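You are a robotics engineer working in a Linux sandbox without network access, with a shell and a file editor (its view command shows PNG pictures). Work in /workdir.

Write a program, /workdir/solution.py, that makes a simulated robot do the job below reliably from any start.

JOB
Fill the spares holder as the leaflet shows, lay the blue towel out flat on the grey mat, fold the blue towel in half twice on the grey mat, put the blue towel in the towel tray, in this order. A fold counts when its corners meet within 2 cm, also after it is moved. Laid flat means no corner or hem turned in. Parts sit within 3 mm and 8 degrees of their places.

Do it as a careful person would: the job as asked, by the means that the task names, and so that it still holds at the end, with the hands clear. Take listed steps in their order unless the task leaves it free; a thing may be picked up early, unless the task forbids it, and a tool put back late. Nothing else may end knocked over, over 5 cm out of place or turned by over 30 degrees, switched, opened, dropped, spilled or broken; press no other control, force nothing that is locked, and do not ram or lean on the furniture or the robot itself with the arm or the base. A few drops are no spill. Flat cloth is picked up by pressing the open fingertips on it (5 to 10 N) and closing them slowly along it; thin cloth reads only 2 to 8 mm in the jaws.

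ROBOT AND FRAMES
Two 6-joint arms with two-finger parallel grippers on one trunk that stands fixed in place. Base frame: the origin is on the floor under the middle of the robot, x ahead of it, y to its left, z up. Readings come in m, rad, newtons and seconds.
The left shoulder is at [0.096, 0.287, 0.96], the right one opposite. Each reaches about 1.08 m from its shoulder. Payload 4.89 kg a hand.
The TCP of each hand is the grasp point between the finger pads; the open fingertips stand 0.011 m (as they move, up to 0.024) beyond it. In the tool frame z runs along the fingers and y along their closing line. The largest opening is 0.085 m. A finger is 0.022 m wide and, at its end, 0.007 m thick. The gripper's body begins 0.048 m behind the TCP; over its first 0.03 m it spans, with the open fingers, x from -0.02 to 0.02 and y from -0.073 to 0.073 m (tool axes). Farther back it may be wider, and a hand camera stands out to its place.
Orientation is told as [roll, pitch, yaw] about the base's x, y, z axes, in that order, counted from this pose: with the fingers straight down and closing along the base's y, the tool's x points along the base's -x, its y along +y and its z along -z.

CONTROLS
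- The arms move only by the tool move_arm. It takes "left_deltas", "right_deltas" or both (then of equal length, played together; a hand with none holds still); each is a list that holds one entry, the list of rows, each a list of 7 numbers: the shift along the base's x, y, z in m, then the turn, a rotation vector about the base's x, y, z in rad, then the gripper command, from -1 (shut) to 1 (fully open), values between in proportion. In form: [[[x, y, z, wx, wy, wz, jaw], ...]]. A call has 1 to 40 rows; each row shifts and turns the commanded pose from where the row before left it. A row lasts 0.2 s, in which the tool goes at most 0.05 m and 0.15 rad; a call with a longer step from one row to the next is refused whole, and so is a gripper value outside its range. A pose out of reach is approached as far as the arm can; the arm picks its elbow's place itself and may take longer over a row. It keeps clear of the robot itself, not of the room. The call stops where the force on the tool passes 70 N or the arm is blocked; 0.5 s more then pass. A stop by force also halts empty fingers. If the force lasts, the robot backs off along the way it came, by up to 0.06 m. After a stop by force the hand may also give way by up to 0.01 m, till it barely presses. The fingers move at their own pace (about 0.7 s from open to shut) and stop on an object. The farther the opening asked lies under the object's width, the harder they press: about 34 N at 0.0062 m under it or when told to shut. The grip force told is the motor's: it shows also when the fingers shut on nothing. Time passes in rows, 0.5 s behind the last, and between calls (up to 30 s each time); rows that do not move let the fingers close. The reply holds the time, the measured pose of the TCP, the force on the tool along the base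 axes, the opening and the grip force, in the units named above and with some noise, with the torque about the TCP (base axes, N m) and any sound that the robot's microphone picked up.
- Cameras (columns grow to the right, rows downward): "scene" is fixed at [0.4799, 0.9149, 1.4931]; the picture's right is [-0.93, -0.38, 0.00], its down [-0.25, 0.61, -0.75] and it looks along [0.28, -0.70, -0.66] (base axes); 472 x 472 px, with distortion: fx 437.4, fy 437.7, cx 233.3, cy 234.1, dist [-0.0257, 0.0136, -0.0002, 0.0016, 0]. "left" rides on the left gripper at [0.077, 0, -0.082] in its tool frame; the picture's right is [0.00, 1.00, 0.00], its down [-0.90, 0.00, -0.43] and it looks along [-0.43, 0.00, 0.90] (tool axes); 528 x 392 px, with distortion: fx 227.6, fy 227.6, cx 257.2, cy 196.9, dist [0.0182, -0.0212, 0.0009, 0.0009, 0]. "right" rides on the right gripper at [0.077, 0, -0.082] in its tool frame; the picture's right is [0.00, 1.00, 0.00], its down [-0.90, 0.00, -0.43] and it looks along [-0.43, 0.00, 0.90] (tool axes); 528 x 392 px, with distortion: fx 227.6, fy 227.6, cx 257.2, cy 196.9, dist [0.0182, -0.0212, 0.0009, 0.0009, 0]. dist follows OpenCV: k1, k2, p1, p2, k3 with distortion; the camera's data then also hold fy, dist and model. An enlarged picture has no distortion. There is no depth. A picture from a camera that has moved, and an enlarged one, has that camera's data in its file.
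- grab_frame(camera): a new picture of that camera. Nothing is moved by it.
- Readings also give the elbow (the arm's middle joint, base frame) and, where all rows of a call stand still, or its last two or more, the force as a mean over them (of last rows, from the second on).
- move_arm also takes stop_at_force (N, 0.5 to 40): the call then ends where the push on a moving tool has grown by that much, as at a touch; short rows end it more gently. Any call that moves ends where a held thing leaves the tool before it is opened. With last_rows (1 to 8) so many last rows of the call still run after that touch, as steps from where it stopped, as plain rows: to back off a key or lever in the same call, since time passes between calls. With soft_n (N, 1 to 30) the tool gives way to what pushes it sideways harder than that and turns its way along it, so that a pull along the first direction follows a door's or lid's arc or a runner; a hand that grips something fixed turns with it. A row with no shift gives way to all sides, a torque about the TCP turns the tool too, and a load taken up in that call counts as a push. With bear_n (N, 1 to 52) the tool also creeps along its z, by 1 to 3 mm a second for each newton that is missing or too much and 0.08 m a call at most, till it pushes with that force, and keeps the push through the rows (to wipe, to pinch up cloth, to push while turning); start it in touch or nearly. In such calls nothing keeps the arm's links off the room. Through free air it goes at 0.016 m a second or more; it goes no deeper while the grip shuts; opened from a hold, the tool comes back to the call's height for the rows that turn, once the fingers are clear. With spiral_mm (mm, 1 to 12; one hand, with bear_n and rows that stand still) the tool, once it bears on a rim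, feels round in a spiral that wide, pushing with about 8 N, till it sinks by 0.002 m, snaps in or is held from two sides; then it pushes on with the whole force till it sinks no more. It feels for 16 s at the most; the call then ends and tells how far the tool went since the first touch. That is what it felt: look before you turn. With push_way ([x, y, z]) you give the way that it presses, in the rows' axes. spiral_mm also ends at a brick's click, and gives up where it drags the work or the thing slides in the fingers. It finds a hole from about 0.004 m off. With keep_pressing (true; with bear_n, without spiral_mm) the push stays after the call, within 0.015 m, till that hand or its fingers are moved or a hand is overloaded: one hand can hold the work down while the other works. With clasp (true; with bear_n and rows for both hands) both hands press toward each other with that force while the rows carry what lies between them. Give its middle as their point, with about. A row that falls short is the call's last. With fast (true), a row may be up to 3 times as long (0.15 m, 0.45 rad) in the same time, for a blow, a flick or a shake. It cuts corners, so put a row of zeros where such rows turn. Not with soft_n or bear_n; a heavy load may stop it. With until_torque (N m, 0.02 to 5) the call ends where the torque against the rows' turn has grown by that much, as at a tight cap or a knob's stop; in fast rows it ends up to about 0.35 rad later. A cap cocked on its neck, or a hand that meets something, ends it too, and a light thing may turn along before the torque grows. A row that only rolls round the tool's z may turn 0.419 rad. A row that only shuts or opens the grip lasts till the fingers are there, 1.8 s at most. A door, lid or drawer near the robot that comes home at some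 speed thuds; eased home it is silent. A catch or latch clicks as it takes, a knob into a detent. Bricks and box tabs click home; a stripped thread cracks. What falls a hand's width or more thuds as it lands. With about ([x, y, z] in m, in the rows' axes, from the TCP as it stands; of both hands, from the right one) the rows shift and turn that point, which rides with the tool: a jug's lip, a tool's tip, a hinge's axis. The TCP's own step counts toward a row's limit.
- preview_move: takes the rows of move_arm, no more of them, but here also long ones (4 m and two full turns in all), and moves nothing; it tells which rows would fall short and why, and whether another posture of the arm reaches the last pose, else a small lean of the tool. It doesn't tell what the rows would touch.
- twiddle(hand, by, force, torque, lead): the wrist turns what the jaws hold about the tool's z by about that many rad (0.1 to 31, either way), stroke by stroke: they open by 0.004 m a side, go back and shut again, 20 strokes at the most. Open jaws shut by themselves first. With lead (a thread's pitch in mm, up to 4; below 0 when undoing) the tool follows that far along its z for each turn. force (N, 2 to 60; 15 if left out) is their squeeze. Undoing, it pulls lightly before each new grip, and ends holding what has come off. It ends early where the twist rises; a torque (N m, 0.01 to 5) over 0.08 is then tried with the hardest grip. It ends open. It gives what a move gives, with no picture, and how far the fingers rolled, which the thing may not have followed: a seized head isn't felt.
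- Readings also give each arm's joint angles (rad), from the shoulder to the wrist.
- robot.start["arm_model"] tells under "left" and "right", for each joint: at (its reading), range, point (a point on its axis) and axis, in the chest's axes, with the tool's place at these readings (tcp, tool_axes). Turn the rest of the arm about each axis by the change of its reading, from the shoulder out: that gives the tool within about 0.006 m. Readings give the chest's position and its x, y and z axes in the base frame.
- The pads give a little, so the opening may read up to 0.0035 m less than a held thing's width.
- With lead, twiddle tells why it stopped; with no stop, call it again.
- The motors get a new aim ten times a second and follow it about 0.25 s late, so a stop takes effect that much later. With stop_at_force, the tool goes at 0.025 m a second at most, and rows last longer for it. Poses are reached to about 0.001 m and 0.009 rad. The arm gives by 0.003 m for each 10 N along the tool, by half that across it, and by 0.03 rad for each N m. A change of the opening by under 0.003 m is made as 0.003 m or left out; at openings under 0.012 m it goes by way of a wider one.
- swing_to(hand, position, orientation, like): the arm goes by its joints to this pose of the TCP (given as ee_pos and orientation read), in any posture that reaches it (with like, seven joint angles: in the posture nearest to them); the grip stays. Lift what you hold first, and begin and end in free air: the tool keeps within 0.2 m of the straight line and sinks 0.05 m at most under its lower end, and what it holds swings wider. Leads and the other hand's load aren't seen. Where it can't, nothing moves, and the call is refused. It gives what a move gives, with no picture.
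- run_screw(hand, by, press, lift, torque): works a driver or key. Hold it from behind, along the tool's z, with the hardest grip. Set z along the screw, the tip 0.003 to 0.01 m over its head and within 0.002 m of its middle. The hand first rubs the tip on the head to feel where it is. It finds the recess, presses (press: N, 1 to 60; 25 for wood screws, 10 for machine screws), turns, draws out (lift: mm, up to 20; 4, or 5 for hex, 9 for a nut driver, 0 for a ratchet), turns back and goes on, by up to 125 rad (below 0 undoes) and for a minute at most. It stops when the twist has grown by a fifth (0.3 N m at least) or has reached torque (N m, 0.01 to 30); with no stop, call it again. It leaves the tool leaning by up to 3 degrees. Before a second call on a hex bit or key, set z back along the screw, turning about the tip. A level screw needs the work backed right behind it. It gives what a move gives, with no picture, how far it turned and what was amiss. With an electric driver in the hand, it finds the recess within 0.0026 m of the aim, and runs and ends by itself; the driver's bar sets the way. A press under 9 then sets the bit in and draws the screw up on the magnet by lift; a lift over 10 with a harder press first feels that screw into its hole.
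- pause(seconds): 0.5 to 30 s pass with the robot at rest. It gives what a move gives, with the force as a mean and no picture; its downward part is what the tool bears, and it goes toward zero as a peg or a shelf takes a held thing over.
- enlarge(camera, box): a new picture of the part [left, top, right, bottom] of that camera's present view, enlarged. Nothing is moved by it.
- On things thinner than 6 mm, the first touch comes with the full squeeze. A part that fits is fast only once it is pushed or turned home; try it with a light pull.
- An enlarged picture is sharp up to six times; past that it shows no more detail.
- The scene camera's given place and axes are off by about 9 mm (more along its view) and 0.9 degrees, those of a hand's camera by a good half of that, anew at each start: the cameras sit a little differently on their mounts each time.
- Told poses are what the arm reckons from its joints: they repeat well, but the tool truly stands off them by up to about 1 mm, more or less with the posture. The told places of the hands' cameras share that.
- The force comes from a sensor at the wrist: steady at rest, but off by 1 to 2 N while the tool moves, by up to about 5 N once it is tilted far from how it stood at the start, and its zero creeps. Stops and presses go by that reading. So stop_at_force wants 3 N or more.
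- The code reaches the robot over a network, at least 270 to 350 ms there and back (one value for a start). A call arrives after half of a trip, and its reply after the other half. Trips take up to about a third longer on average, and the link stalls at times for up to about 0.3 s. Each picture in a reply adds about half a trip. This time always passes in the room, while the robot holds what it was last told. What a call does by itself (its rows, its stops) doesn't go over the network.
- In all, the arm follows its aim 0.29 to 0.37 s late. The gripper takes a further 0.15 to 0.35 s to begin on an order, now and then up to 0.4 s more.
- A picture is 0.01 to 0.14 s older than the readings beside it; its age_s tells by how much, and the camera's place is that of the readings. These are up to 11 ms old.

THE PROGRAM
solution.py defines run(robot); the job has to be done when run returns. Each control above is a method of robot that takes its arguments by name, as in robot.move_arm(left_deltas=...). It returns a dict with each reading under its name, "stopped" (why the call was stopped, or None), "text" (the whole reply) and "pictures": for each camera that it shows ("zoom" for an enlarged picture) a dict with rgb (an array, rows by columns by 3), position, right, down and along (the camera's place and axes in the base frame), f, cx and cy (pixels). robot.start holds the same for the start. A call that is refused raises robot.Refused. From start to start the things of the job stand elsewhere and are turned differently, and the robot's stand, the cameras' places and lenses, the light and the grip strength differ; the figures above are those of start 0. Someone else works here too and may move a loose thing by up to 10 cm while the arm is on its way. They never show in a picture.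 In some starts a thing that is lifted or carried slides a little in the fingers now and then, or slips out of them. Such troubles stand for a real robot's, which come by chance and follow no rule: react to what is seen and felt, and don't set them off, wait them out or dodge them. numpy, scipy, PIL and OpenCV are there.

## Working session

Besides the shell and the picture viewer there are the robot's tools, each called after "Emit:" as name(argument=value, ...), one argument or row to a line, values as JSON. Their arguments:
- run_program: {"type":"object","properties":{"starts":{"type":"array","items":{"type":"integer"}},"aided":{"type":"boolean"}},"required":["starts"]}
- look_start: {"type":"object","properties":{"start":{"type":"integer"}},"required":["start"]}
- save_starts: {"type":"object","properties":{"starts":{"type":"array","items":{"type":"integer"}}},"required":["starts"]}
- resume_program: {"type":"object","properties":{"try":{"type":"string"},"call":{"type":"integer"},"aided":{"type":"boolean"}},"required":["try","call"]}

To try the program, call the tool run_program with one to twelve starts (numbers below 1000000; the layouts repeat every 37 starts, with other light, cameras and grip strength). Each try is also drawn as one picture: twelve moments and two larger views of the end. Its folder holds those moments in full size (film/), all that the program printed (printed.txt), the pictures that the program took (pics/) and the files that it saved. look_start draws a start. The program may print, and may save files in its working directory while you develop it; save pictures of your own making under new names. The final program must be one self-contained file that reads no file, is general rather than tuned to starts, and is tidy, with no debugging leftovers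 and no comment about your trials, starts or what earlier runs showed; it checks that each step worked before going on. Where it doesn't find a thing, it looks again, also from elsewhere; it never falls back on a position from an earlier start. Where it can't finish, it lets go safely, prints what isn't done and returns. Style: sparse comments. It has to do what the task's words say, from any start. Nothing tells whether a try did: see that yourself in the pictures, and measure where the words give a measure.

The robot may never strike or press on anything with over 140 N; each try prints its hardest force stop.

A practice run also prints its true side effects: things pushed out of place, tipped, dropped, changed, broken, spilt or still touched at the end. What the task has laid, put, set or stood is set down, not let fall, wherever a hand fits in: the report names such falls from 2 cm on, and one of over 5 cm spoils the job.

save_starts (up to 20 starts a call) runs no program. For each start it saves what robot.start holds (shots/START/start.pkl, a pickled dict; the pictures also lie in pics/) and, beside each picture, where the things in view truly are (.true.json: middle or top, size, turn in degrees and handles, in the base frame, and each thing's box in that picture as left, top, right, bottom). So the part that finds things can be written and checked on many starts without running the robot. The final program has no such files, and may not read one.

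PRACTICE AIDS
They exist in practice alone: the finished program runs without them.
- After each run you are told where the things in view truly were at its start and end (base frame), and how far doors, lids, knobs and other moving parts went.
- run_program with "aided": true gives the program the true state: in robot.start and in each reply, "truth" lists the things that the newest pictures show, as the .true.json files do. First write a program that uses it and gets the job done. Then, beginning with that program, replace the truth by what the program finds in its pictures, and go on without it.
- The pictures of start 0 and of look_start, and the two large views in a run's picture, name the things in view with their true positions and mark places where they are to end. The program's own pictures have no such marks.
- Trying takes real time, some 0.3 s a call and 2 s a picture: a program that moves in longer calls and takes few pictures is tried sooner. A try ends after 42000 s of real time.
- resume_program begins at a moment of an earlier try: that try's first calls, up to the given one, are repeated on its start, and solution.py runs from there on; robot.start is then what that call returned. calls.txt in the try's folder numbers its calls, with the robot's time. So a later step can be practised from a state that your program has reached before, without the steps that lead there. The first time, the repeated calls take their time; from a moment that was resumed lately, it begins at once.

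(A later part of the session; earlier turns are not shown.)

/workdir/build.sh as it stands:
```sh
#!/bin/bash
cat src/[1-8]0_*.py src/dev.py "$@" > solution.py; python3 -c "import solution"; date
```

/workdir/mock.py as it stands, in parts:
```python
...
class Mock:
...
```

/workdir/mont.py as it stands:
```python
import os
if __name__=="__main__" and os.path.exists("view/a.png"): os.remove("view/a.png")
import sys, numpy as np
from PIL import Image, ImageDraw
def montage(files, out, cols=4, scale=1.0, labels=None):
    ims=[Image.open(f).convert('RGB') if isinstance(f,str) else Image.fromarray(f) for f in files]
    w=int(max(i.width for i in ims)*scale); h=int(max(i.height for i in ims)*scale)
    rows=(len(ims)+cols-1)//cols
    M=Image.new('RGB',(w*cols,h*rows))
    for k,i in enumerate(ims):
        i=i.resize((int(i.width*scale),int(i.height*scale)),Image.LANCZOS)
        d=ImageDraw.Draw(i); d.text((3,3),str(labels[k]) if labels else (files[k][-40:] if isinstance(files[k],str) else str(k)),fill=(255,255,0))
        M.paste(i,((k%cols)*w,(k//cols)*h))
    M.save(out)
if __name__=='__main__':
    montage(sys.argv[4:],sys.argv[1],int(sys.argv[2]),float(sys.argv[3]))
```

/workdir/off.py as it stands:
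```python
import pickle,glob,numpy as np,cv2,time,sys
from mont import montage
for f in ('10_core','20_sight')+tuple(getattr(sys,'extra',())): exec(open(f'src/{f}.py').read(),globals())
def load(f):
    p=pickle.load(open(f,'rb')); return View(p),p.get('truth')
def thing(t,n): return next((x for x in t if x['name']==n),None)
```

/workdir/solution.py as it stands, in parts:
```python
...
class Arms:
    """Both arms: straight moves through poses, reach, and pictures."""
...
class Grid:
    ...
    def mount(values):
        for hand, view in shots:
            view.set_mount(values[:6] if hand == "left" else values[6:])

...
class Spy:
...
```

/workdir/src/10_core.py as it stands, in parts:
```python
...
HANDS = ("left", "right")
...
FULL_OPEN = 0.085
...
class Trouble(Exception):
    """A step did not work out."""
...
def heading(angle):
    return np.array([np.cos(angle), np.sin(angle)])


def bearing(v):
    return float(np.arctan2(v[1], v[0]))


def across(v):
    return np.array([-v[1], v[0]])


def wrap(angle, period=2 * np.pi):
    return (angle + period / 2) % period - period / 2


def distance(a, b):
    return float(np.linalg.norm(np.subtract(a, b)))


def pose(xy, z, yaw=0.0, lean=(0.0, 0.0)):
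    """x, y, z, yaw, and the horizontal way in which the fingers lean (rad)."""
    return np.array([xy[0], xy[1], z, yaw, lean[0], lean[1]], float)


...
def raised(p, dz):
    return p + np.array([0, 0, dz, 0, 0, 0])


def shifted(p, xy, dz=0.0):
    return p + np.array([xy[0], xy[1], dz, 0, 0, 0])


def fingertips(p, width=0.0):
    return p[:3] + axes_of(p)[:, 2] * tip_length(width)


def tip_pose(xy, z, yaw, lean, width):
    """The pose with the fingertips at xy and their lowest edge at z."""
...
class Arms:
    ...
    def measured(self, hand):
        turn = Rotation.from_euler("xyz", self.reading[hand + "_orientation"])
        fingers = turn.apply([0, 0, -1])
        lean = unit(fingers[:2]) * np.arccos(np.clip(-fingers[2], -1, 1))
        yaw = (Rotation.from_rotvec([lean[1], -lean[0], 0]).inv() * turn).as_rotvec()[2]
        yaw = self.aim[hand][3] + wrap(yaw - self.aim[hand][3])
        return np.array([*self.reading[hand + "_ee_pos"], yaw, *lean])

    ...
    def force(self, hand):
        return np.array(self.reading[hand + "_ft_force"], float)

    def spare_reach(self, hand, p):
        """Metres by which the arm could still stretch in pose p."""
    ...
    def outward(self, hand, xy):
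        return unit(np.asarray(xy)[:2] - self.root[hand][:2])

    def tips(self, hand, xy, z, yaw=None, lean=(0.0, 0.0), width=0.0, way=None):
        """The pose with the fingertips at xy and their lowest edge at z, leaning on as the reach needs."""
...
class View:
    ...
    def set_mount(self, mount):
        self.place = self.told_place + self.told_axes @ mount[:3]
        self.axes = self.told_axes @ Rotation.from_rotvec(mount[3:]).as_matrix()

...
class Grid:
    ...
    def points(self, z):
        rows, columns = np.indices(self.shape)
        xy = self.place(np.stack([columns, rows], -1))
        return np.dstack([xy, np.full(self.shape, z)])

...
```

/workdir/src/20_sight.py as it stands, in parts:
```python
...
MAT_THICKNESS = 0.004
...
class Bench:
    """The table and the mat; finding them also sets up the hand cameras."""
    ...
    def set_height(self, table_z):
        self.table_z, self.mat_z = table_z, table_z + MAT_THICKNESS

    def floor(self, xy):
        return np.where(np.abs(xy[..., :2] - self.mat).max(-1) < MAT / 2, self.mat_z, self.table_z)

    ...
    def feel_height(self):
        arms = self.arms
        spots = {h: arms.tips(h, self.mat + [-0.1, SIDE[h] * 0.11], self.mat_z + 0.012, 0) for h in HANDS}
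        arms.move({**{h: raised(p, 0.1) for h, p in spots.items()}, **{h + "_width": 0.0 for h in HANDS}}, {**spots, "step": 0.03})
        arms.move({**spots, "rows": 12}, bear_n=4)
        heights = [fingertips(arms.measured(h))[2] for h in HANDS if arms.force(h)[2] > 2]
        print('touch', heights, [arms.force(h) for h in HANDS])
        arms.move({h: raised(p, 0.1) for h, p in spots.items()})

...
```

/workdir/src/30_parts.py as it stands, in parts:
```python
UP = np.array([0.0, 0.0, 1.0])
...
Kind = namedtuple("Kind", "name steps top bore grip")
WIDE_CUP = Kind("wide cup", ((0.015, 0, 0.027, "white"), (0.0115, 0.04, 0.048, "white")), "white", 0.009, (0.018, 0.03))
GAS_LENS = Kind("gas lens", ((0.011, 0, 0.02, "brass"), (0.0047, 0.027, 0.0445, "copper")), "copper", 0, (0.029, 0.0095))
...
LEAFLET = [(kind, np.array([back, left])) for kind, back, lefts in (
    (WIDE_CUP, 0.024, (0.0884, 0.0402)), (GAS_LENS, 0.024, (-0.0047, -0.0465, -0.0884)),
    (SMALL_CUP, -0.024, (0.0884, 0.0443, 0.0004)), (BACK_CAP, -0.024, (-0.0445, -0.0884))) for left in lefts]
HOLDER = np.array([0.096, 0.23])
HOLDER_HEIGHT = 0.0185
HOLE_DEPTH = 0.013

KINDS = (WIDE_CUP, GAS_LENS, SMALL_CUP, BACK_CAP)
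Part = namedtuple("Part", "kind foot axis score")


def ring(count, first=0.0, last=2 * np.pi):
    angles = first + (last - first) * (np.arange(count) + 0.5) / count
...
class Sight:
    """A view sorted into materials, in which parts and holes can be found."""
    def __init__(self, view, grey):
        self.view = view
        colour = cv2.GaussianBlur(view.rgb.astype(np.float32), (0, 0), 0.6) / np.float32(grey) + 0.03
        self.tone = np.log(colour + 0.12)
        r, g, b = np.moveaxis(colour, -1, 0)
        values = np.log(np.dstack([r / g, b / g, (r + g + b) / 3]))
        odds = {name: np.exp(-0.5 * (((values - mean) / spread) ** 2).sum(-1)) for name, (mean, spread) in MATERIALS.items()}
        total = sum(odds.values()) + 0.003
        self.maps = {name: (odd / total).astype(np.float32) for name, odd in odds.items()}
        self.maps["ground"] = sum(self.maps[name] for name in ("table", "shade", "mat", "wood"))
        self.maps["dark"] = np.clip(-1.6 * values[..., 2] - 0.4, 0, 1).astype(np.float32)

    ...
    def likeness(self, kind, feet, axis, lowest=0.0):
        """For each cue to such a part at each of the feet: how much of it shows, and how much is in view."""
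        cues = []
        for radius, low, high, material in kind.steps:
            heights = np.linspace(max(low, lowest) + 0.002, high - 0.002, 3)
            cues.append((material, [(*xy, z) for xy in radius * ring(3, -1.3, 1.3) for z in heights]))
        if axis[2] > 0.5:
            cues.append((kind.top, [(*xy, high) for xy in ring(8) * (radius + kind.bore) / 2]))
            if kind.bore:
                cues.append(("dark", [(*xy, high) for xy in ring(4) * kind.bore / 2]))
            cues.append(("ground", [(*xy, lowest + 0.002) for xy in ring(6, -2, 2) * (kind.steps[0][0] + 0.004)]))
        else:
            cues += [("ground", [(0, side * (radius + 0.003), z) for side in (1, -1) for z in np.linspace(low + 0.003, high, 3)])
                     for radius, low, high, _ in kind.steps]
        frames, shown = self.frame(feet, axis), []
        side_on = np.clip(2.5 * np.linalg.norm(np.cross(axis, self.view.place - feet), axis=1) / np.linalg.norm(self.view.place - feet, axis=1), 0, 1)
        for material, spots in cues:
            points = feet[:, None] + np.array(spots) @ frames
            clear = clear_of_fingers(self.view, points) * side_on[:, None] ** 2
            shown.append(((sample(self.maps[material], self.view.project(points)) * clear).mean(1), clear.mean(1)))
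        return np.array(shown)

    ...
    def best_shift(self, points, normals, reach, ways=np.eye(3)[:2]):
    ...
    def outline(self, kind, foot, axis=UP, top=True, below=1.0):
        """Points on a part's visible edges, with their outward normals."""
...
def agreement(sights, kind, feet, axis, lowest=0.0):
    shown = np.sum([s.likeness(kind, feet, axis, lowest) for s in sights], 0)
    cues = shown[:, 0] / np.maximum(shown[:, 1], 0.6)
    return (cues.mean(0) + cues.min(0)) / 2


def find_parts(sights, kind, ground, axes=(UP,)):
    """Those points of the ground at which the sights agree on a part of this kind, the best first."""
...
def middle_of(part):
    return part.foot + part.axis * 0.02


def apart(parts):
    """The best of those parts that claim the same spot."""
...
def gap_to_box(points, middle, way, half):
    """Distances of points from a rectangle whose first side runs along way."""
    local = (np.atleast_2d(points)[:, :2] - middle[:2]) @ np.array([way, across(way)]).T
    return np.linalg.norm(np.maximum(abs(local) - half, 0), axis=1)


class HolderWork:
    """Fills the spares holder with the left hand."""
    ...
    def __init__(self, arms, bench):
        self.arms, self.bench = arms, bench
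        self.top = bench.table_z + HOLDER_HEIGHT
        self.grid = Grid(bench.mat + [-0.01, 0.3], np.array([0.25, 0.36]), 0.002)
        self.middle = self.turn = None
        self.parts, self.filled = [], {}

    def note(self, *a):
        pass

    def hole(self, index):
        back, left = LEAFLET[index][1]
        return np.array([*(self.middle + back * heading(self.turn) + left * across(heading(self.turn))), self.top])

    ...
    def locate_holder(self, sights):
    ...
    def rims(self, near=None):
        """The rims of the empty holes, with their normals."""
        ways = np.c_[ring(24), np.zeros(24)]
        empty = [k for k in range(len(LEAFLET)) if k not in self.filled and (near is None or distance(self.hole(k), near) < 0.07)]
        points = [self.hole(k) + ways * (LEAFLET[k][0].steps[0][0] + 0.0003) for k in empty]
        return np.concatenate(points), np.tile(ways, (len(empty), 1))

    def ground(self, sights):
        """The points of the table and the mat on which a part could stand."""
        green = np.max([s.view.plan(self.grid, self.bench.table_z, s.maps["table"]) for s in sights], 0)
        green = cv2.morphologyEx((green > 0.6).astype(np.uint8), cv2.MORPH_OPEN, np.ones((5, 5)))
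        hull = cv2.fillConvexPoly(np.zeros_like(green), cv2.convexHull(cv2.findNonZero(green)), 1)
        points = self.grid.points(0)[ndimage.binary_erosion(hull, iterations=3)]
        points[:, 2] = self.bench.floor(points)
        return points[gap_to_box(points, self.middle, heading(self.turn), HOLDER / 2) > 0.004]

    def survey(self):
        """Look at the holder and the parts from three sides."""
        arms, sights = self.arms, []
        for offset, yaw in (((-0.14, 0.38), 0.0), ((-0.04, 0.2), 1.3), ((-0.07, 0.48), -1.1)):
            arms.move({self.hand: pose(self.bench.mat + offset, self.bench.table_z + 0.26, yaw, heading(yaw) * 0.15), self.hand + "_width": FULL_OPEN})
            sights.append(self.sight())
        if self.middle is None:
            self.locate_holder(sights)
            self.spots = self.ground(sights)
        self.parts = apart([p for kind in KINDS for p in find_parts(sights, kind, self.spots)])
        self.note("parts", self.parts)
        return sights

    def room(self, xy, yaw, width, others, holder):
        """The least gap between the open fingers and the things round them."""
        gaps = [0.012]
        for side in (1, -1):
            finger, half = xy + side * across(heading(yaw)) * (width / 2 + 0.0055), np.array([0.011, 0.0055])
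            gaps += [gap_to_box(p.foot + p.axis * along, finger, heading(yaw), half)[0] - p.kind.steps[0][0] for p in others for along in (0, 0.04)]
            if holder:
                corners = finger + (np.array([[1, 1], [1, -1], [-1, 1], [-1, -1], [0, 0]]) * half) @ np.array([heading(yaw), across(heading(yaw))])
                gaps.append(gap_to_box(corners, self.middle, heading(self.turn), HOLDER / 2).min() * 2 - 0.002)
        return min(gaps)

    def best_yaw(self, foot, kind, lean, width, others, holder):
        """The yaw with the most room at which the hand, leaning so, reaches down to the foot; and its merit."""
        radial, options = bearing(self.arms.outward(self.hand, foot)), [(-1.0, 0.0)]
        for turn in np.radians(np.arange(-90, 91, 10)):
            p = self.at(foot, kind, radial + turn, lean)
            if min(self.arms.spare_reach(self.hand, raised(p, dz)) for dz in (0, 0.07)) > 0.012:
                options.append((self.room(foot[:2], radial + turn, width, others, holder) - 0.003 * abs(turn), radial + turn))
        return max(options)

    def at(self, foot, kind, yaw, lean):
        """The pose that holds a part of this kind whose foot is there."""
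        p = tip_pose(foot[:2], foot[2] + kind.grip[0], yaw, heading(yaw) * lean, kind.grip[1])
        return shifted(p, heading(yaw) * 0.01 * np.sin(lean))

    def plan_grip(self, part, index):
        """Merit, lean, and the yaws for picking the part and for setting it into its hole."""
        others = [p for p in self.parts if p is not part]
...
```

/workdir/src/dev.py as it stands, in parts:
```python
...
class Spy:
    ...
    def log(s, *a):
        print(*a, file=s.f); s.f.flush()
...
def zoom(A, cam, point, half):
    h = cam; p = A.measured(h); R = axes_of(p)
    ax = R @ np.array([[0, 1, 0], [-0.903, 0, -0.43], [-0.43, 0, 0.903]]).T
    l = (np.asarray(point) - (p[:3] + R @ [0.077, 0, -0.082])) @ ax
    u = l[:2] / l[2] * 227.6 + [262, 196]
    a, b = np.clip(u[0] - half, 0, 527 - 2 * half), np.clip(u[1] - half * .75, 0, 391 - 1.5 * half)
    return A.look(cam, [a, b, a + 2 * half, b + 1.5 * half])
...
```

View /workdir/view/a.png

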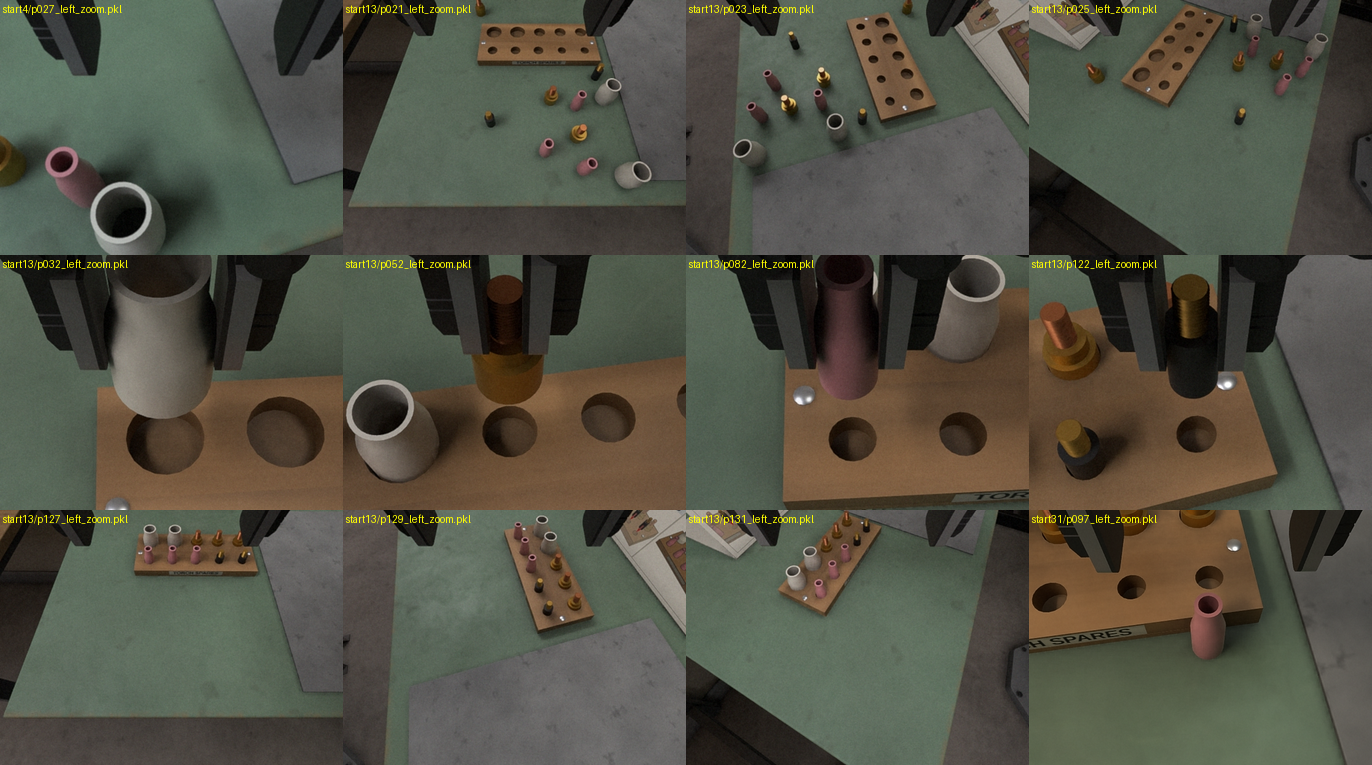

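```bash
cd /workdir && python3 - <<'E'
s=open('src/30_parts.py').read()
s=s.replace('HOLE_DEPTH = 0.013','HOLE_DEPTH = 0.0135')
s=s.replace('Part = namedtuple("Part", "kind foot axis score")\n','''Part = namedtuple("Part", "kind foot axis score")
Grip = namedtuple("Grip", "height width lean")
LEVEL_AXES = [np.append(heading(angle), 0) for angle in np.radians(np.arange(0, 360, 15))]
''')
a=s.index('    def survey(self):')
s=s[:a]+'''    def survey(self):
        """Look at the holder and the parts from three sides."""
        arms, sights = self.arms, []
        for offset, yaw in (((-0.14, 0.38), 0.0), ((-0.04, 0.2), 1.3), ((-0.07, 0.48), -1.1), ((-0.14, 0.12), 0.0))[:4 if self.parts else 3]:
            arms.move({self.hand: pose(self.bench.mat + offset, self.bench.table_z + 0.26, yaw, heading(yaw) * 0.15), self.hand + "_width": FULL_OPEN})
            sights.append(self.sight())
        if self.spots is None:
            self.locate_holder(sights)
            self.spots = self.ground(sights)
        seats = [Part(kind, self.hole(k) - UP * HOLE_DEPTH, UP, 1.0) for k, (kind, _) in enumerate(LEAFLET)]
        scores = [agreement(sights, seat.kind, seat.foot[None], UP, HOLE_DEPTH)[0] for seat in seats]
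        self.filled = {k: seat for k, seat in enumerate(seats) if scores[k] > 0.4}
        self.parts = self.loose([p for kind in KINDS for p in find_parts(sights, kind, self.spots)])
        missing = [kind for kind in KINDS if sum(p.kind is kind for p in [*self.parts, *self.filled.values()]) < sum(k is kind for k, _ in LEAFLET)]
        self.parts += self.loose([p for kind in missing for p in find_parts(sights, kind, self.spots, LEVEL_AXES)], self.parts)
        self.note("parts", self.parts)
        self.note("seats", np.array(scores))

    def loose(self, found, known=()):
        """Those of the found parts that are neither in the holder nor known."""
        known = [p._replace(score=2.0) for p in [*known, *self.filled.values()]]
        return [p for p in apart(known + found) if p.score < 2]

    def look_closer(self, part):
        """The part's exact place as seen from above it; its neighbours are noted anew."""
        sight = self.sight(middle_of(part))
        near = self.spots[np.linalg.norm(self.spots - part.foot, axis=1) < 0.065]
        seen = self.loose([p for kind in KINDS for p in find_parts([sight], kind, near)])
        axes = [axis for axis in LEVEL_AXES if abs(axis @ part.axis) > 0.85]
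        again = [p for p in (find_parts([sight], part.kind, near, axes) if axes else seen)
                 if p.kind is part.kind and distance(middle_of(p), middle_of(part)) < (0.02 if axes else 0.008)]
        self.parts = [p for p in apart(self.parts + seen) if distance(middle_of(p), middle_of(part)) > 0.014]
        if not again:
            raise Trouble(f"the {part.kind.name} is no longer where it was")
        if axes:
            return again[0]
        return again[0]._replace(foot=again[0].foot + sight.best_shift(*sight.outline(part.kind, again[0].foot), 0.004)[0])

    def room(self, xy, yaw, width, others, holder):
        """The least gap between the open fingers and the things round them."""
        gaps, way = [0.012], heading(yaw)
        for side in (1, -1):
            finger, half = xy + side * across(way) * (width / 2 + 0.0055), np.array([0.011, 0.0055])
            gaps += [gap_to_box(p.foot + p.axis * along, finger, way, half)[0] - p.kind.steps[0][0] for p in others for along in (0, 0.04)]
            if holder:
                corners = finger + (np.array([[1, 1], [1, -1], [-1, 1], [-1, -1]]) * half) @ np.array([way, across(way)])
                gaps.append(gap_to_box(corners, self.middle, heading(self.turn), HOLDER / 2).min() * 4 - 0.01)
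        return min(gaps)

    def at(self, foot, grip, yaw):
        """The pose that holds, with this grip, an upright part whose foot is there."""
        p = tip_pose(foot[:2], foot[2] + grip.height, yaw, heading(yaw) * grip.lean, grip.width)
        return shifted(p, heading(yaw) * 0.01 * np.sin(grip.lean))

    def best_yaw(self, foot, grip, width, others):
        """The yaw with the most room at which the hand reaches down to the foot; and its merit."""
        radial, options = bearing(self.arms.outward(self.hand, foot)), [(-1.0, 0.0)]
        low = self.bench.table_z - 0.001 < foot[2] < self.top - grip.height + 0.0015
        for turn in np.radians(np.arange(-90, 91, 10)):
            p = self.at(foot, grip, radial + turn)
            if min(self.arms.spare_reach(self.hand, raised(p, dz)) for dz in (0, 0.07)) > 0.012:
                options.append((self.room(foot[:2], radial + turn, width, others, low) - 0.003 * abs(turn), radial + turn))
        return max(options)

    def plan_grip(self, part, index):
        """Merit, grip, and the yaws for picking the part and for setting it into its hole."""
        others = [p for p in self.parts if p is not part] + list(self.filled.values())
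        plans = []
        for lean, higher in itertools.product((0.0, 0.12, 0.25, 0.4), (0.0, 0.003)):
            grip = Grip(part.kind.grip[0] + higher, part.kind.grip[1], lean)
            pick = self.best_yaw(part.foot, grip, part.kind.steps[0][0] * 2 + 0.007, others)
            put = self.best_yaw(self.hole(index) - UP * HOLE_DEPTH, grip, grip.width + 0.006, others)
            plans.append((min(pick[0], put[0]) + 0.1 * (pick[0] + put[0]) - 0.02 * lean - 2 * higher, grip, pick[1], put[1]))
        return max(plans)

    def travel(self, goal, width=None):
        """Rise, then go over the parts to the goal."""
        arms, hand = self.arms, self.hand
        up = raised(arms.aim[hand], max(goal[2] - arms.aim[hand][2], 0))
        return arms.move({hand: up, "step": 0.025}, {hand: goal, hand + "_width": arms.opening[hand] if width is None else width, "step": 0.04})

    def clamp(self, kind, spot, width):
        """Lower the open fingers round a part and shut them."""
        arms, hand = self.arms, self.hand
        clear = self.bench.table_z + 0.057 - fingertips(spot, width)[2]
        arms.move({hand: raised(spot, clear + 0.024), hand + "_width": kind.steps[0][0] * 2 + 0.007, "rows": 2}, {hand: raised(spot, clear)})
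        if arms.move({hand: spot, "step": 0.005}, stop_at_force=5) and arms.aim[hand][2] > spot[2] + 0.002:
            raise Trouble(f"the fingers met something beside the {kind.name}")
        arms.move({hand + "_width": 0.0})
        self.held = kind
        self.note("held", arms.width(hand), width)
        if abs(arms.width(hand) - width) > 0.005:
            self.release()
            raise Trouble(f"the {kind.name} is not in the fingers")

    def carry(self, goal):
        stopped = self.travel(goal)
        if self.arms.width(self.hand) < 0.004:
            kind, self.held = self.held, None
            raise Trouble(f"the {kind.name} slipped from the fingers")
        if stopped:
            raise Trouble(stopped)

    def press_down(self, force, rows, **options):
        self.arms.move({self.hand: self.arms.aim[self.hand], "rows": rows}, bear_n=force, push_way=[0, 0, -1], **options)

    def release(self):
        """Open a little and rise clear of the parts."""
        arms, hand = self.arms, self.hand
        rise = max(self.bench.table_z + 0.085 - fingertips(arms.aim[hand])[2], 0)
        arms.move({hand + "_width": max(arms.width(hand) + 0.006, 0.016)}, {hand: raised(arms.aim[hand], rise), "step": 0.02})
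        self.held = None

    def free_spot(self):
        spots = [np.array([*(self.bench.mat + offset), self.bench.mat_z]) for offset in ((-0.13, 0.06), (-0.06, 0.1), (-0.14, 0.13))]
        return max(spots, key=lambda spot: min([0.12] + [distance(p.foot, spot) for p in self.parts]))

    def put_aside(self):
        """Stand what is still held on the mat."""
        arms, hand = self.arms, self.hand
        if self.held and arms.width(hand) > 0.004:
            spot = self.free_spot()
            yaw = bearing(arms.outward(hand, spot))
            down = tip_pose(spot[:2], spot[2] + 0.048, yaw, heading(yaw) * np.hypot(*arms.aim[hand][4:]), 0.02)
            self.travel(raised(down, 0.05))
            arms.move({hand: down, "step": 0.02})
            self.press_down(5, 16)
        self.release()

    def pick(self, part, index):
        merit, grip, yaw, put_yaw = self.plan_grip(part, index)
        if merit < -0.5:
            raise Trouble(f"a {part.kind.name} is out of reach")
        self.travel(raised(self.at(part.foot, grip, yaw), 0.08 - grip.height), 0.06)
        part = self.look_closer(part)
        width, others = part.kind.steps[0][0] * 2 + 0.007, self.parts + list(self.filled.values())
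        if self.room(part.foot[:2], yaw, width, others, False) < min(merit, 0.002):
            yaw = self.best_yaw(part.foot, grip, width, others)[1]
        self.note("pick", part.kind.name, part.foot, part.score, merit, np.array(grip), yaw, put_yaw)
        self.clamp(part.kind, self.at(part.foot, grip, yaw), grip.width)
        return grip, put_yaw

    def insert(self, index, grip, yaw):
        arms, hand, kind = self.arms, self.hand, self.held
        foot = np.array([*self.hole(index)[:2], self.bench.table_z + 0.066])
        self.carry(self.at(foot, grip, yaw))
        sight = self.sight(foot - UP * 0.012, 80)
        shift, _ = sight.best_shift(*self.rims(self.hole(index)), 0.003)
        slide, seen = sight.best_shift(*sight.outline(kind, foot, top=False, below=0.012), 0.012, UP[None])
        self.note("hole", shift * 1000, "slide", slide[2] * 1000, seen, arms.width(hand))
        rim = self.at(self.hole(index) + shift, grip, yaw)
        arms.move({hand: shifted(arms.aim[hand], shift)}, {hand: raised(rim, 0.004 - min(slide[2], 0)), "step": 0.02})
        self.press_down(6, 10)
        for _ in range(2):
            if rim[2] - arms.aim[hand][2] < HOLE_DEPTH - 0.002:
                self.press_down(10, 8, spiral_mm=4)
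        sunk = rim[2] - arms.aim[hand][2]
        self.note("sunk", (rim[:3] - arms.aim[hand][:3]) * 1000)
        if sunk - min(slide[2] + 0.003, 0) < 0.006 or arms.force(hand)[2] < 2:
            raise Trouble(f"the {kind.name} did not go into its hole")
        self.release()
        self.filled[index] = Part(kind, self.hole(index) - UP * HOLE_DEPTH, UP, 1.0)

    def stand_up(self, part):
        """Bring a fallen part to the mat, take it aslant there and set it on its foot."""
        arms, hand, width = self.arms, self.hand, part.kind.steps[0][0] * 2

        def across_body(part, dz=0.0):
            radial = bearing(arms.outward(hand, part.foot))
            yaw = radial + wrap(bearing(part.axis) - radial, np.pi)
            way = heading(yaw) * np.sign(heading(yaw) @ heading(radial))
            return arms.tips(hand, (part.foot + 0.013 * part.axis)[:2], part.foot[2] - width / 2 + 0.0015 + dz, yaw, width=width, way=way)

        self.travel(across_body(part, 0.085), 0.06)
        part = self.look_closer(part)
        self.note("pick", part.kind.name, middle_of(part), part.score, part.axis)
        self.clamp(part.kind, across_body(part), width)
        spot = self.free_spot()
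        axis = across(arms.outward(hand, spot))
        sense = np.sign(heading(arms.aim[hand][3]) @ part.axis[:2])
        yaw, slant = bearing(sense * axis), (0.96 if sense > 0 else 0.61)
        level = tip_pose(spot[:2], spot[2] + 0.004, yaw, np.zeros(2), width)
        level[4:] = Rotation.from_euler("z", yaw - arms.aim[hand][3]).apply([*arms.aim[hand][4:], 0])[:2]
        self.carry(raised(level, 0.085))
        arms.move({hand: raised(level, 0.008), "step": 0.025})
        self.press_down(4, 8)
        self.held = None
        aslant = tip_pose(spot[:2], spot[2] + 0.0015, yaw, -axis * slant, width)
        arms.move({hand + "_width": width + 0.007}, {hand: raised(aslant, 0.003), "rows": 8}, {hand: aslant}, {hand + "_width": 0.0})
        upright = tip_pose(spot[:2], spot[2] + 0.02, yaw, axis * (np.pi / 2 - slant), width)
        if arms.width(hand) > width - 0.005:
            arms.move({hand: raised(aslant, 0.03), "step": 0.015}, {hand: raised(upright, 0.01)}, {hand: upright})
            self.press_down(4, 12)
        self.release()

    def fill(self):
        """Set the parts into their holes in the leaflet's order, until a look shows them all there."""
        for _ in range(14):
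            try:
                self.survey()
                empty = [index for index in range(len(LEAFLET)) if index not in self.filled]
                if not empty:
                    return
                for index in empty:
                    kind = LEAFLET[index][0]
                    choices = [p for p in self.parts if p.kind is kind]
                    upright = [p for p in choices if p.axis[2] > 0.5]
                    if not choices:
                        raise Trouble(f"no {kind.name} was found")
                    if not upright:
                        self.stand_up(choices[0])
                        break
                    part = max(upright, key=lambda p: min(p.score, 0.55) + self.plan_grip(p, index)[0])
                    self.insert(index, *self.pick(part, index))
            except Trouble as trouble:
                print("holder:", trouble)
                self.note("trouble", str(trouble))
                self.put_aside()
        raise Trouble("the spares holder is not filled")
'''
s=s.replace('''        self.middle = self.turn = None
        self.parts, self.filled = [], {}''','''        self.middle = self.turn = self.spots = self.held = None
        self.parts, self.filled = [], {}''')
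s=s.replace('''        points[:, 2] = self.bench.floor(points)
        return points[gap_to_box(points, self.middle, heading(self.turn), HOLDER / 2) > 0.004]''','''        on_holder = gap_to_box(points, self.middle, heading(self.turn), HOLDER / 2) < 0.003
        points[:, 2] = np.where(on_holder, self.top, self.bench.floor(points))
        return points''').replace('The points of the table and the mat on which','The points of the table, the mat and the holder on which')
s=s.replace('''        for radius, low, high, material in kind.steps:
            heights = np.linspace(max(low, lowest)''','''        for radius, low, high, material in kind.steps:
            heights = np.linspace(max(low, lowest)''')
s=s.replace("low = self.bench.table_z - 0.001 < foot[2] < self.top - grip.height + 0.0015","low = foot[2] + grip.height < self.top + 0.0015")
open('src/30_parts.py','w').write(s)
g=open('src/20_sight.py').read()
g=g.replace('''        arms.move({**spots, "rows": 12}, bear_n=4)
        heights = [fingertips(arms.measured(h))[2] for h in HANDS if arms.force(h)[2] > 2]
        print('touch', heights, [arms.force(h) for h in HANDS])
''','''        arms.move({**spots, "rows": 14}, bear_n=5)
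        heights = [fingertips(arms.measured(h))[2] for h in HANDS if arms.force(h)[2] > 3]
        if heights:
            self.set_height(np.mean(heights) + 0.0002 - MAT_THICKNESS)
''')
open('src/20_sight.py','w').write(g)
E
cat > t_par.py <<'E'
import sys; sys.extra=('30_parts',)
from off import *
import types,re
class A:
    root={'left':np.array([0.06,0.42,0.96])}
    def move(s,*a,**k): pass
def offline(run,nums):
    l=[x for x in open(f'runs/{run}/log.txt') if x.startswith('# mounts')][0]
    mounts,grey,mat=[eval(x) for x in re.match(r'# mounts (.*) grey (.*) mat (.*)',l).groups()[:3]]
    B=Bench.__new__(Bench); B.set_height(0.74); B.mat=np.array(mat); B.grey=grey
    H=HolderWork(A(),B); out=[]
    def sight(*a):
        n=nums.pop(0); v,H.truth=load(glob.glob(f'runs/{run}/p{n:03d}*')[0]); v.set_mount(np.array(mounts['left'])); return Sight(v,grey['left'])
    H.sight=sight; return H
if __name__=='__main__':
  for r in sorted(glob.glob('runs/018*')):
    ns=[int(f.split('/p')[-1][:3]) for f in sorted(glob.glob(r+'/p[0-9]*zoom.pkl'))]
    H=offline(r[5:],ns[:3]+ns[-3:]); H.note=lambda k,a: print(k,[(p.kind.name[0],round(float(p.score),2)) for p in a if p.score<0.6 or p.axis[2]<.5] if k=='parts' else np.round([a.min(),a.max()],2),len(a),end=' ')
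    t=time.time(); H.survey(); H.parts=[]; H.survey(); print(round(time.time()-t,1))
E
python3 t_par.py
```

```text
parts [('g', 0.6), ('w', 0.43), ('w', 0.41)] 12 seats [0.09 0.18] 10 parts [('w', 0.43), ('w', 0.42)] 2 seats [0.54 0.86] 10 1.7
parts [('w', 0.42), ('w', 0.4)] 12 seats [0.09 0.18] 10 parts [('w', 0.41), ('w', 0.41), ('w', 0.4)] 3 seats [0.53 0.88] 10 1.7
parts [('g', 0.57), ('g', 0.56), ('w', 0.41)] 11 seats [0.09 0.17] 10 parts [] 0 seats [0.47 0.85] 10 1.7
parts [('g', 0.6), ('g', 0.59), ('w', 0.47), ('w', 0.44), ('s', 0.41), ('s', 0.4)] 14 seats [0.09 0.19] 10 parts [('w', 0.43), ('w', 0.43)] 2 seats [0.52 0.85] 10 1.6
parts [('g', 0.6), ('g', 0.52), ('w', 0.43), ('w', 0.43)] 12 seats [0.09 0.18] 10 parts [] 0 seats [0.54 0.89] 10 1.6
parts [('w', 0.46), ('w', 0.41)] 12 seats [0.09 0.19] 10 parts [('w', 0.43), ('w', 0.41)] 2 seats [0.51 0.87] 10 1.7
parts [('w', 0.58), ('g', 0.58)] 10 seats [0.09 0.17] 10 parts [] 0 seats [0.5 0.8] 10 1.7
parts [('g', 0.59), ('g', 0.54), ('g', 0.49)] 10 seats [0.09 0.18] 10 parts [] 0 seats [0.5  0.84] 10 1.8
parts [('g', 0.6), ('b', 0.59)] 10 seats [0.09 0.18] 10 parts [('w', 0.4)] 1 seats [0.51 0.83] 10 1.8
parts [('b', 0.58), ('g', 0.58), ('w', 0.42)] 11 seats [0.09 0.18] 10 parts [('w', 0.44), ('w', 0.41)] 2 seats [0.54 0.89] 10 1.8
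```

```bash
cd /workdir && cat > t_par2.py <<'E'
from t_par import *
T={};np.set_printoptions(precision=2,suppress=True,linewidth=200)
for r in sorted(glob.glob('runs/018*')):
    ns=[int(f.split('/p')[-1][:3]) for f in sorted(glob.glob(r+'/p[0-9]*zoom.pkl'))]
    H=offline(r[5:],ns[:3]*2); H.survey(); S=[H.sight() for _ in range(3)]
    tr=np.array([t['centre'][:2] for f in glob.glob(r+'/p02[135]*') for t in load(f)[1] if 'foot_top_z' in t])
    for p in H.parts:
        sh=np.sum([s.likeness(p.kind,p.foot[None],p.axis) for s in S],0); c=(sh[:,0]/np.maximum(sh[:,1],0.6))[:,0]
        if np.linalg.norm(tr-p.foot[:2],axis=1).min()<0.006: T.setdefault(p.kind.name,[]).append(c)
        else: print(r[-3:],p.kind.name,p.foot[:2]-H.bench.mat,c,sh[:,1,0])
for k,v in T.items(): print(k,np.min(v,0),np.median(v,0))
E
python3 t_par2.py
```

```text
rt1 wide cup [-0.22  0.36] [0.33 0.63 0.71 0.37 0.66] [2.04 2.04 2.04 2.04 2.04]
rt1 wide cup [-0.22  0.4 ] [0.29 0.66 0.73 0.32 0.66] [2.04 2.04 2.04 2.04 2.04]
t12 wide cup [-0.22  0.35] [0.3  0.69 0.75 0.3  0.66] [2.04 2.04 2.04 2.04 2.04]
t12 wide cup [-0.22  0.44] [0.32 0.51 0.6  0.35 0.65] [2.11 1.22 1.22 1.22 2.22]
t13 wide cup [-0.21  0.36] [0.29 0.57 0.61 0.45 0.67] [2.03 2.03 2.03 2.03 2.03]
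t19 wide cup [-0.22  0.44] [0.44 0.47 0.58 0.49 0.54] [2.01 1.24 1.24 1.24 2.07]
t19 wide cup [-0.22  0.36] [0.35 0.64 0.71 0.43 0.5 ] [2.05 2.05 2.05 2.05 2.05]
t19 small cup [-0.14  0.25] [0.34 0.39 0.49 0.52 0.66] [2.89 2.   2.   2.   3.  ]
t19 small cup [-0.11  0.26] [0.3  0.28 0.48 0.98 0.56] [2.56 2.   2.   2.   3.  ]
t28 wide cup [-0.22  0.18] [0.34 0.73 0.69 0.48 0.39] [2.22 1.   1.   1.   2.5 ]
t28 wide cup [-0.22  0.24] [0.31 0.69 0.63 0.48 0.6 ] [3.   3.   2.75 3.   3.  ]
t31 wide cup [-0.22  0.36] [0.4  0.58 0.67 0.49 0.5 ] [2.03 2.03 2.03 2.03 2.03]
t31 wide cup [-0.22  0.44] [0.3  0.49 0.59 0.51 0.71] [2.12 1.23 1.23 1.23 2.23]
rt8 wide cup [-0.22  0.44] [0.32 0.57 0.74 0.34 0.6 ] [2.2 1.2 1.2 1.2 2.2]
small cup [0.62 0.91 0.89 0.57 0.77] [0.75 0.99 0.99 0.94 0.96]
wide cup [0.5  0.54 0.49 0.69 0.83] [0.66 0.94 0.77 0.86 0.96]
back cap [0.44 0.69 0.53 0.86] [0.57 0.84 0.86 0.99]
gas lens [0.52 0.46 0.39 0.85] [0.65 0.56 0.58 0.98]
```

```bash
cd /workdir && python3 - <<'E'
s=open('src/30_parts.py').read()
s=s.replace('''        self.maps["dark"] =''','''        self.maps["bright"] = self.maps["white"] * np.clip(3 * values[..., 2] + 1.5, 0, 1).astype(np.float32)
        self.maps["dark"] =''').replace('''0.048, "white")), "white", 0.009''','''0.048, "white")), "bright", 0.009''')
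s=s.replace("if scores[k] > 0.4}","if scores[k] > 0.33}")
s=s.replace('''        missing = [kind for kind in KINDS if sum(p.kind is kind for p in [*self.parts, *self.filled.values()]) < sum(k is kind for k, _ in LEAFLET)]
''','''        sure = [p.kind for p in [*self.parts, *self.filled.values()] if p.score > 0.48]
        missing = [kind for kind in KINDS if sure.count(kind) < sum(k is kind for k, _ in LEAFLET)]
''')
s=s.replace('''        self.parts += self.loose([p for kind in missing for p in find_parts(sights, kind, self.spots, LEVEL_AXES)], self.parts)
''','''        self.parts = self.loose(self.parts + [p for kind in missing for p in find_parts(sights, kind, self.spots, LEVEL_AXES)])
''')
s=s.replace('''    def loose(self, found, known=()):
        """Those of the found parts that are neither in the holder nor known."""
        known = [p._replace(score=2.0) for p in [*known, *self.filled.values()]]
        return [p for p in apart(known + found) if p.score < 2]''','''    def loose(self, found):
        """Those of the found parts that aren't in the holder."""
        return [p for p in apart([*self.filled.values(), *found]) if p.score < 1]''')
a=s.index("                    upright = [p for p in choices"); b=s.index("            except Trouble as trouble:\n                print(\"holder")
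s=s[:a]+'''                    if not choices:
                        raise Trouble(f"no {kind.name} was found")
                    part = max(choices, key=lambda p: min(p.score, 0.55) + (self.plan_grip(p, index)[0] if p.axis[2] else -0.02))
                    if not part.axis[2]:
                        self.stand_up(part)
                        break
                    self.insert(index, *self.pick(part, index))
'''+s[b:]
s=s.replace("(cues.mean(0) + cues.min(0)) / 2","np.minimum((cues.mean(0) + cues.min(0)) / 2, 0.99)")
open('src/30_parts.py','w').write(s)
E
python3 t_par2.py
cat > exp/e15.py <<'E'
def run(robot):
    robot = Spy(robot); A = Arms(robot); B = Bench(A)
    robot.log('# mounts', {h: np.round(m, 5).tolist() for h, m in A.mount.items()}, 'grey', {h: g.tolist() for h, g in B.grey.items()}, 'mat', B.mat.tolist(), B.table_z)
    H = HolderWork(A, B); H.survey()
    rng = np.random.default_rng(int(robot.start['left_ee_pos'][0] * 1e4))
    for k in rng.permutation(4)[:2]:
        kind = KINDS[k]; part = max([p for p in H.parts if p.kind is kind], key=lambda p: p.score)
        try:
            grip, _ = H.pick(part, [i for i, l in enumerate(LEAFLET) if l[0] is kind][0])
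            p = raised(A.aim['left'], 0.045); A.move({'left': p}); p = p.copy(); p[4:] = heading(rng.uniform(0, 6.28)) * 0.4
            p[:2] = np.clip(p[:2], B.mat + [-0.14, 0], B.mat + [-0.07, 0.48])
            A.move({'left': raised(p, 0.02)}, {'left_width': 0.06}, {'left': raised(p, 0.05)}); H.held = None
        except Trouble as e: print(e)
    try: H.fill(); print('filled')
    except Trouble as e: print(e)
E
./build.sh exp/e15.py && cd /tmp/m && python3 - <<'E'
import sys; sys.path.insert(0,'/workdir')
from mock import *
import solution as S, inspect
fs=sorted(glob.glob('/workdir/runs/018_start1/p0[012]*.pkl'))[:13]
def pics(m,cam,box): return pickle.load(open(fs.pop(0) if fs else '/workdir/runs/018_start1/p021_left_zoom.pkl','rb'))
m=Mock(1,pics); m.hold=lambda:0.018
r=S.Spy(m); A=S.Arms(r); B=S.Bench(A); H=S.HolderWork(A,B); H.survey()
p=[p for p in H.parts if p.kind is S.SMALL_CUP][0]
H.insert(5,*H.pick(p,5)) if 0 else None
g,y=H.pick(p,5)
try: H.insert(5,g,y)
except S.Trouble as e: print(e); H.put_aside()
H.look_closer=lambda p:p
for k in (0,5,12,19):
    H.stand_up(p._replace(axis=S.LEVEL_AXES[k],foot=p.foot+[0,0,0.009])); print(np.round(A.aim['left'],2))
E
tail -12 /tmp/m/log.txt | cut -c1-120
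```

```text
t19 small cup [-0.14  0.25] [0.34 0.39 0.49 0.52 0.66] [2.89 2.   2.   2.   3.  ]
t19 small cup [-0.11  0.26] [0.3  0.28 0.48 0.98 0.56] [2.56 2.   2.   2.   3.  ]
small cup [0.62 0.91 0.89 0.57 0.77] [0.75 0.99 0.99 0.94 0.96]
wide cup [0.45 0.6  0.42 0.68 0.87] [0.66 0.93 0.69 0.86 0.97]
back cap [0.44 0.69 0.53 0.86] [0.57 0.84 0.86 0.99]
gas lens [0.52 0.46 0.39 0.85] [0.65 0.56 0.58 0.98]
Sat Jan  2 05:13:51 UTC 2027
the small cup did not go into its hole
[0.74 0.15 0.84 1.21 0.22 0.57]
[0.74 0.15 0.84 1.21 0.22 0.57]
[ 0.73  0.14  0.84 -1.94  0.34  0.9 ]
[0.74 0.15 0.84 1.21 0.22 0.57]
# pick 73 small cup [0.8052 0.4687 0.749 ] 0.8803 [ 0.2588 -0.9659  0.    ] err [-7.2, 18.3]
74 move_arm wall 3 t 59.0 | l [0.8033646475863329, 0.47544296425824206, 0.82064] F [0.0, 0.0, 0.0] w 0.02499999999999999
75 move_arm wall 3 t 60.0 | l [0.8033646475863329, 0.47544296425824206, 0.7651399999999999] F [0.0, 0.0, 0.0] w 0.024999
76 move_arm wall 3 t 61.0 | l [0.8033646475863329, 0.47544296425824206, 0.7651399999999999] F [0.0, 0.0, 0.0] w 0.018  T
# held 76 0.018 0.018
77 move_arm wall 3 t 62.0 | l [0.7400000000000001, 0.15999999999999998, 0.85664] F [0.0, 0.0, 0.0] w 0.018  TEXT 
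78 move_arm wall 3 t 63.0 | l [0.7400000000000001, 0.15999999999999998, 0.77964] F [0.0, 0.0, 0.0] w 0.018  TEXT 
79 move_arm wall 3 t 64.0 | l [0.7400000000000001, 0.15999999999999998, 0.77964] F [0.0, 0.0, 0.0] w 0.018 {'bear_n': 4,
80 move_arm wall 3 t 65.0 | l [0.7469153257281084, 0.17808889626033259, 0.7680691197220637] F [0.0, 0.0, 0.0] w 0.018  T
81 move_arm wall 3 t 66.0 | l [0.7351585469519702, 0.14733587608474977, 0.7896744085214327] F [0.0, 0.0, 0.0] w 0.018  T
82 move_arm wall 3 t 67.0 | l [0.7351585469519702, 0.14733587608474977, 0.7896744085214327] F [0.0, 0.0, 0.0] w 0.018 {'
83 move_arm wall 3 t 68.0 | l [0.7351585469519702, 0.14733587608474977, 0.844660597639224] F [0.0, 0.0, 0.0] w 0.024  TE
```

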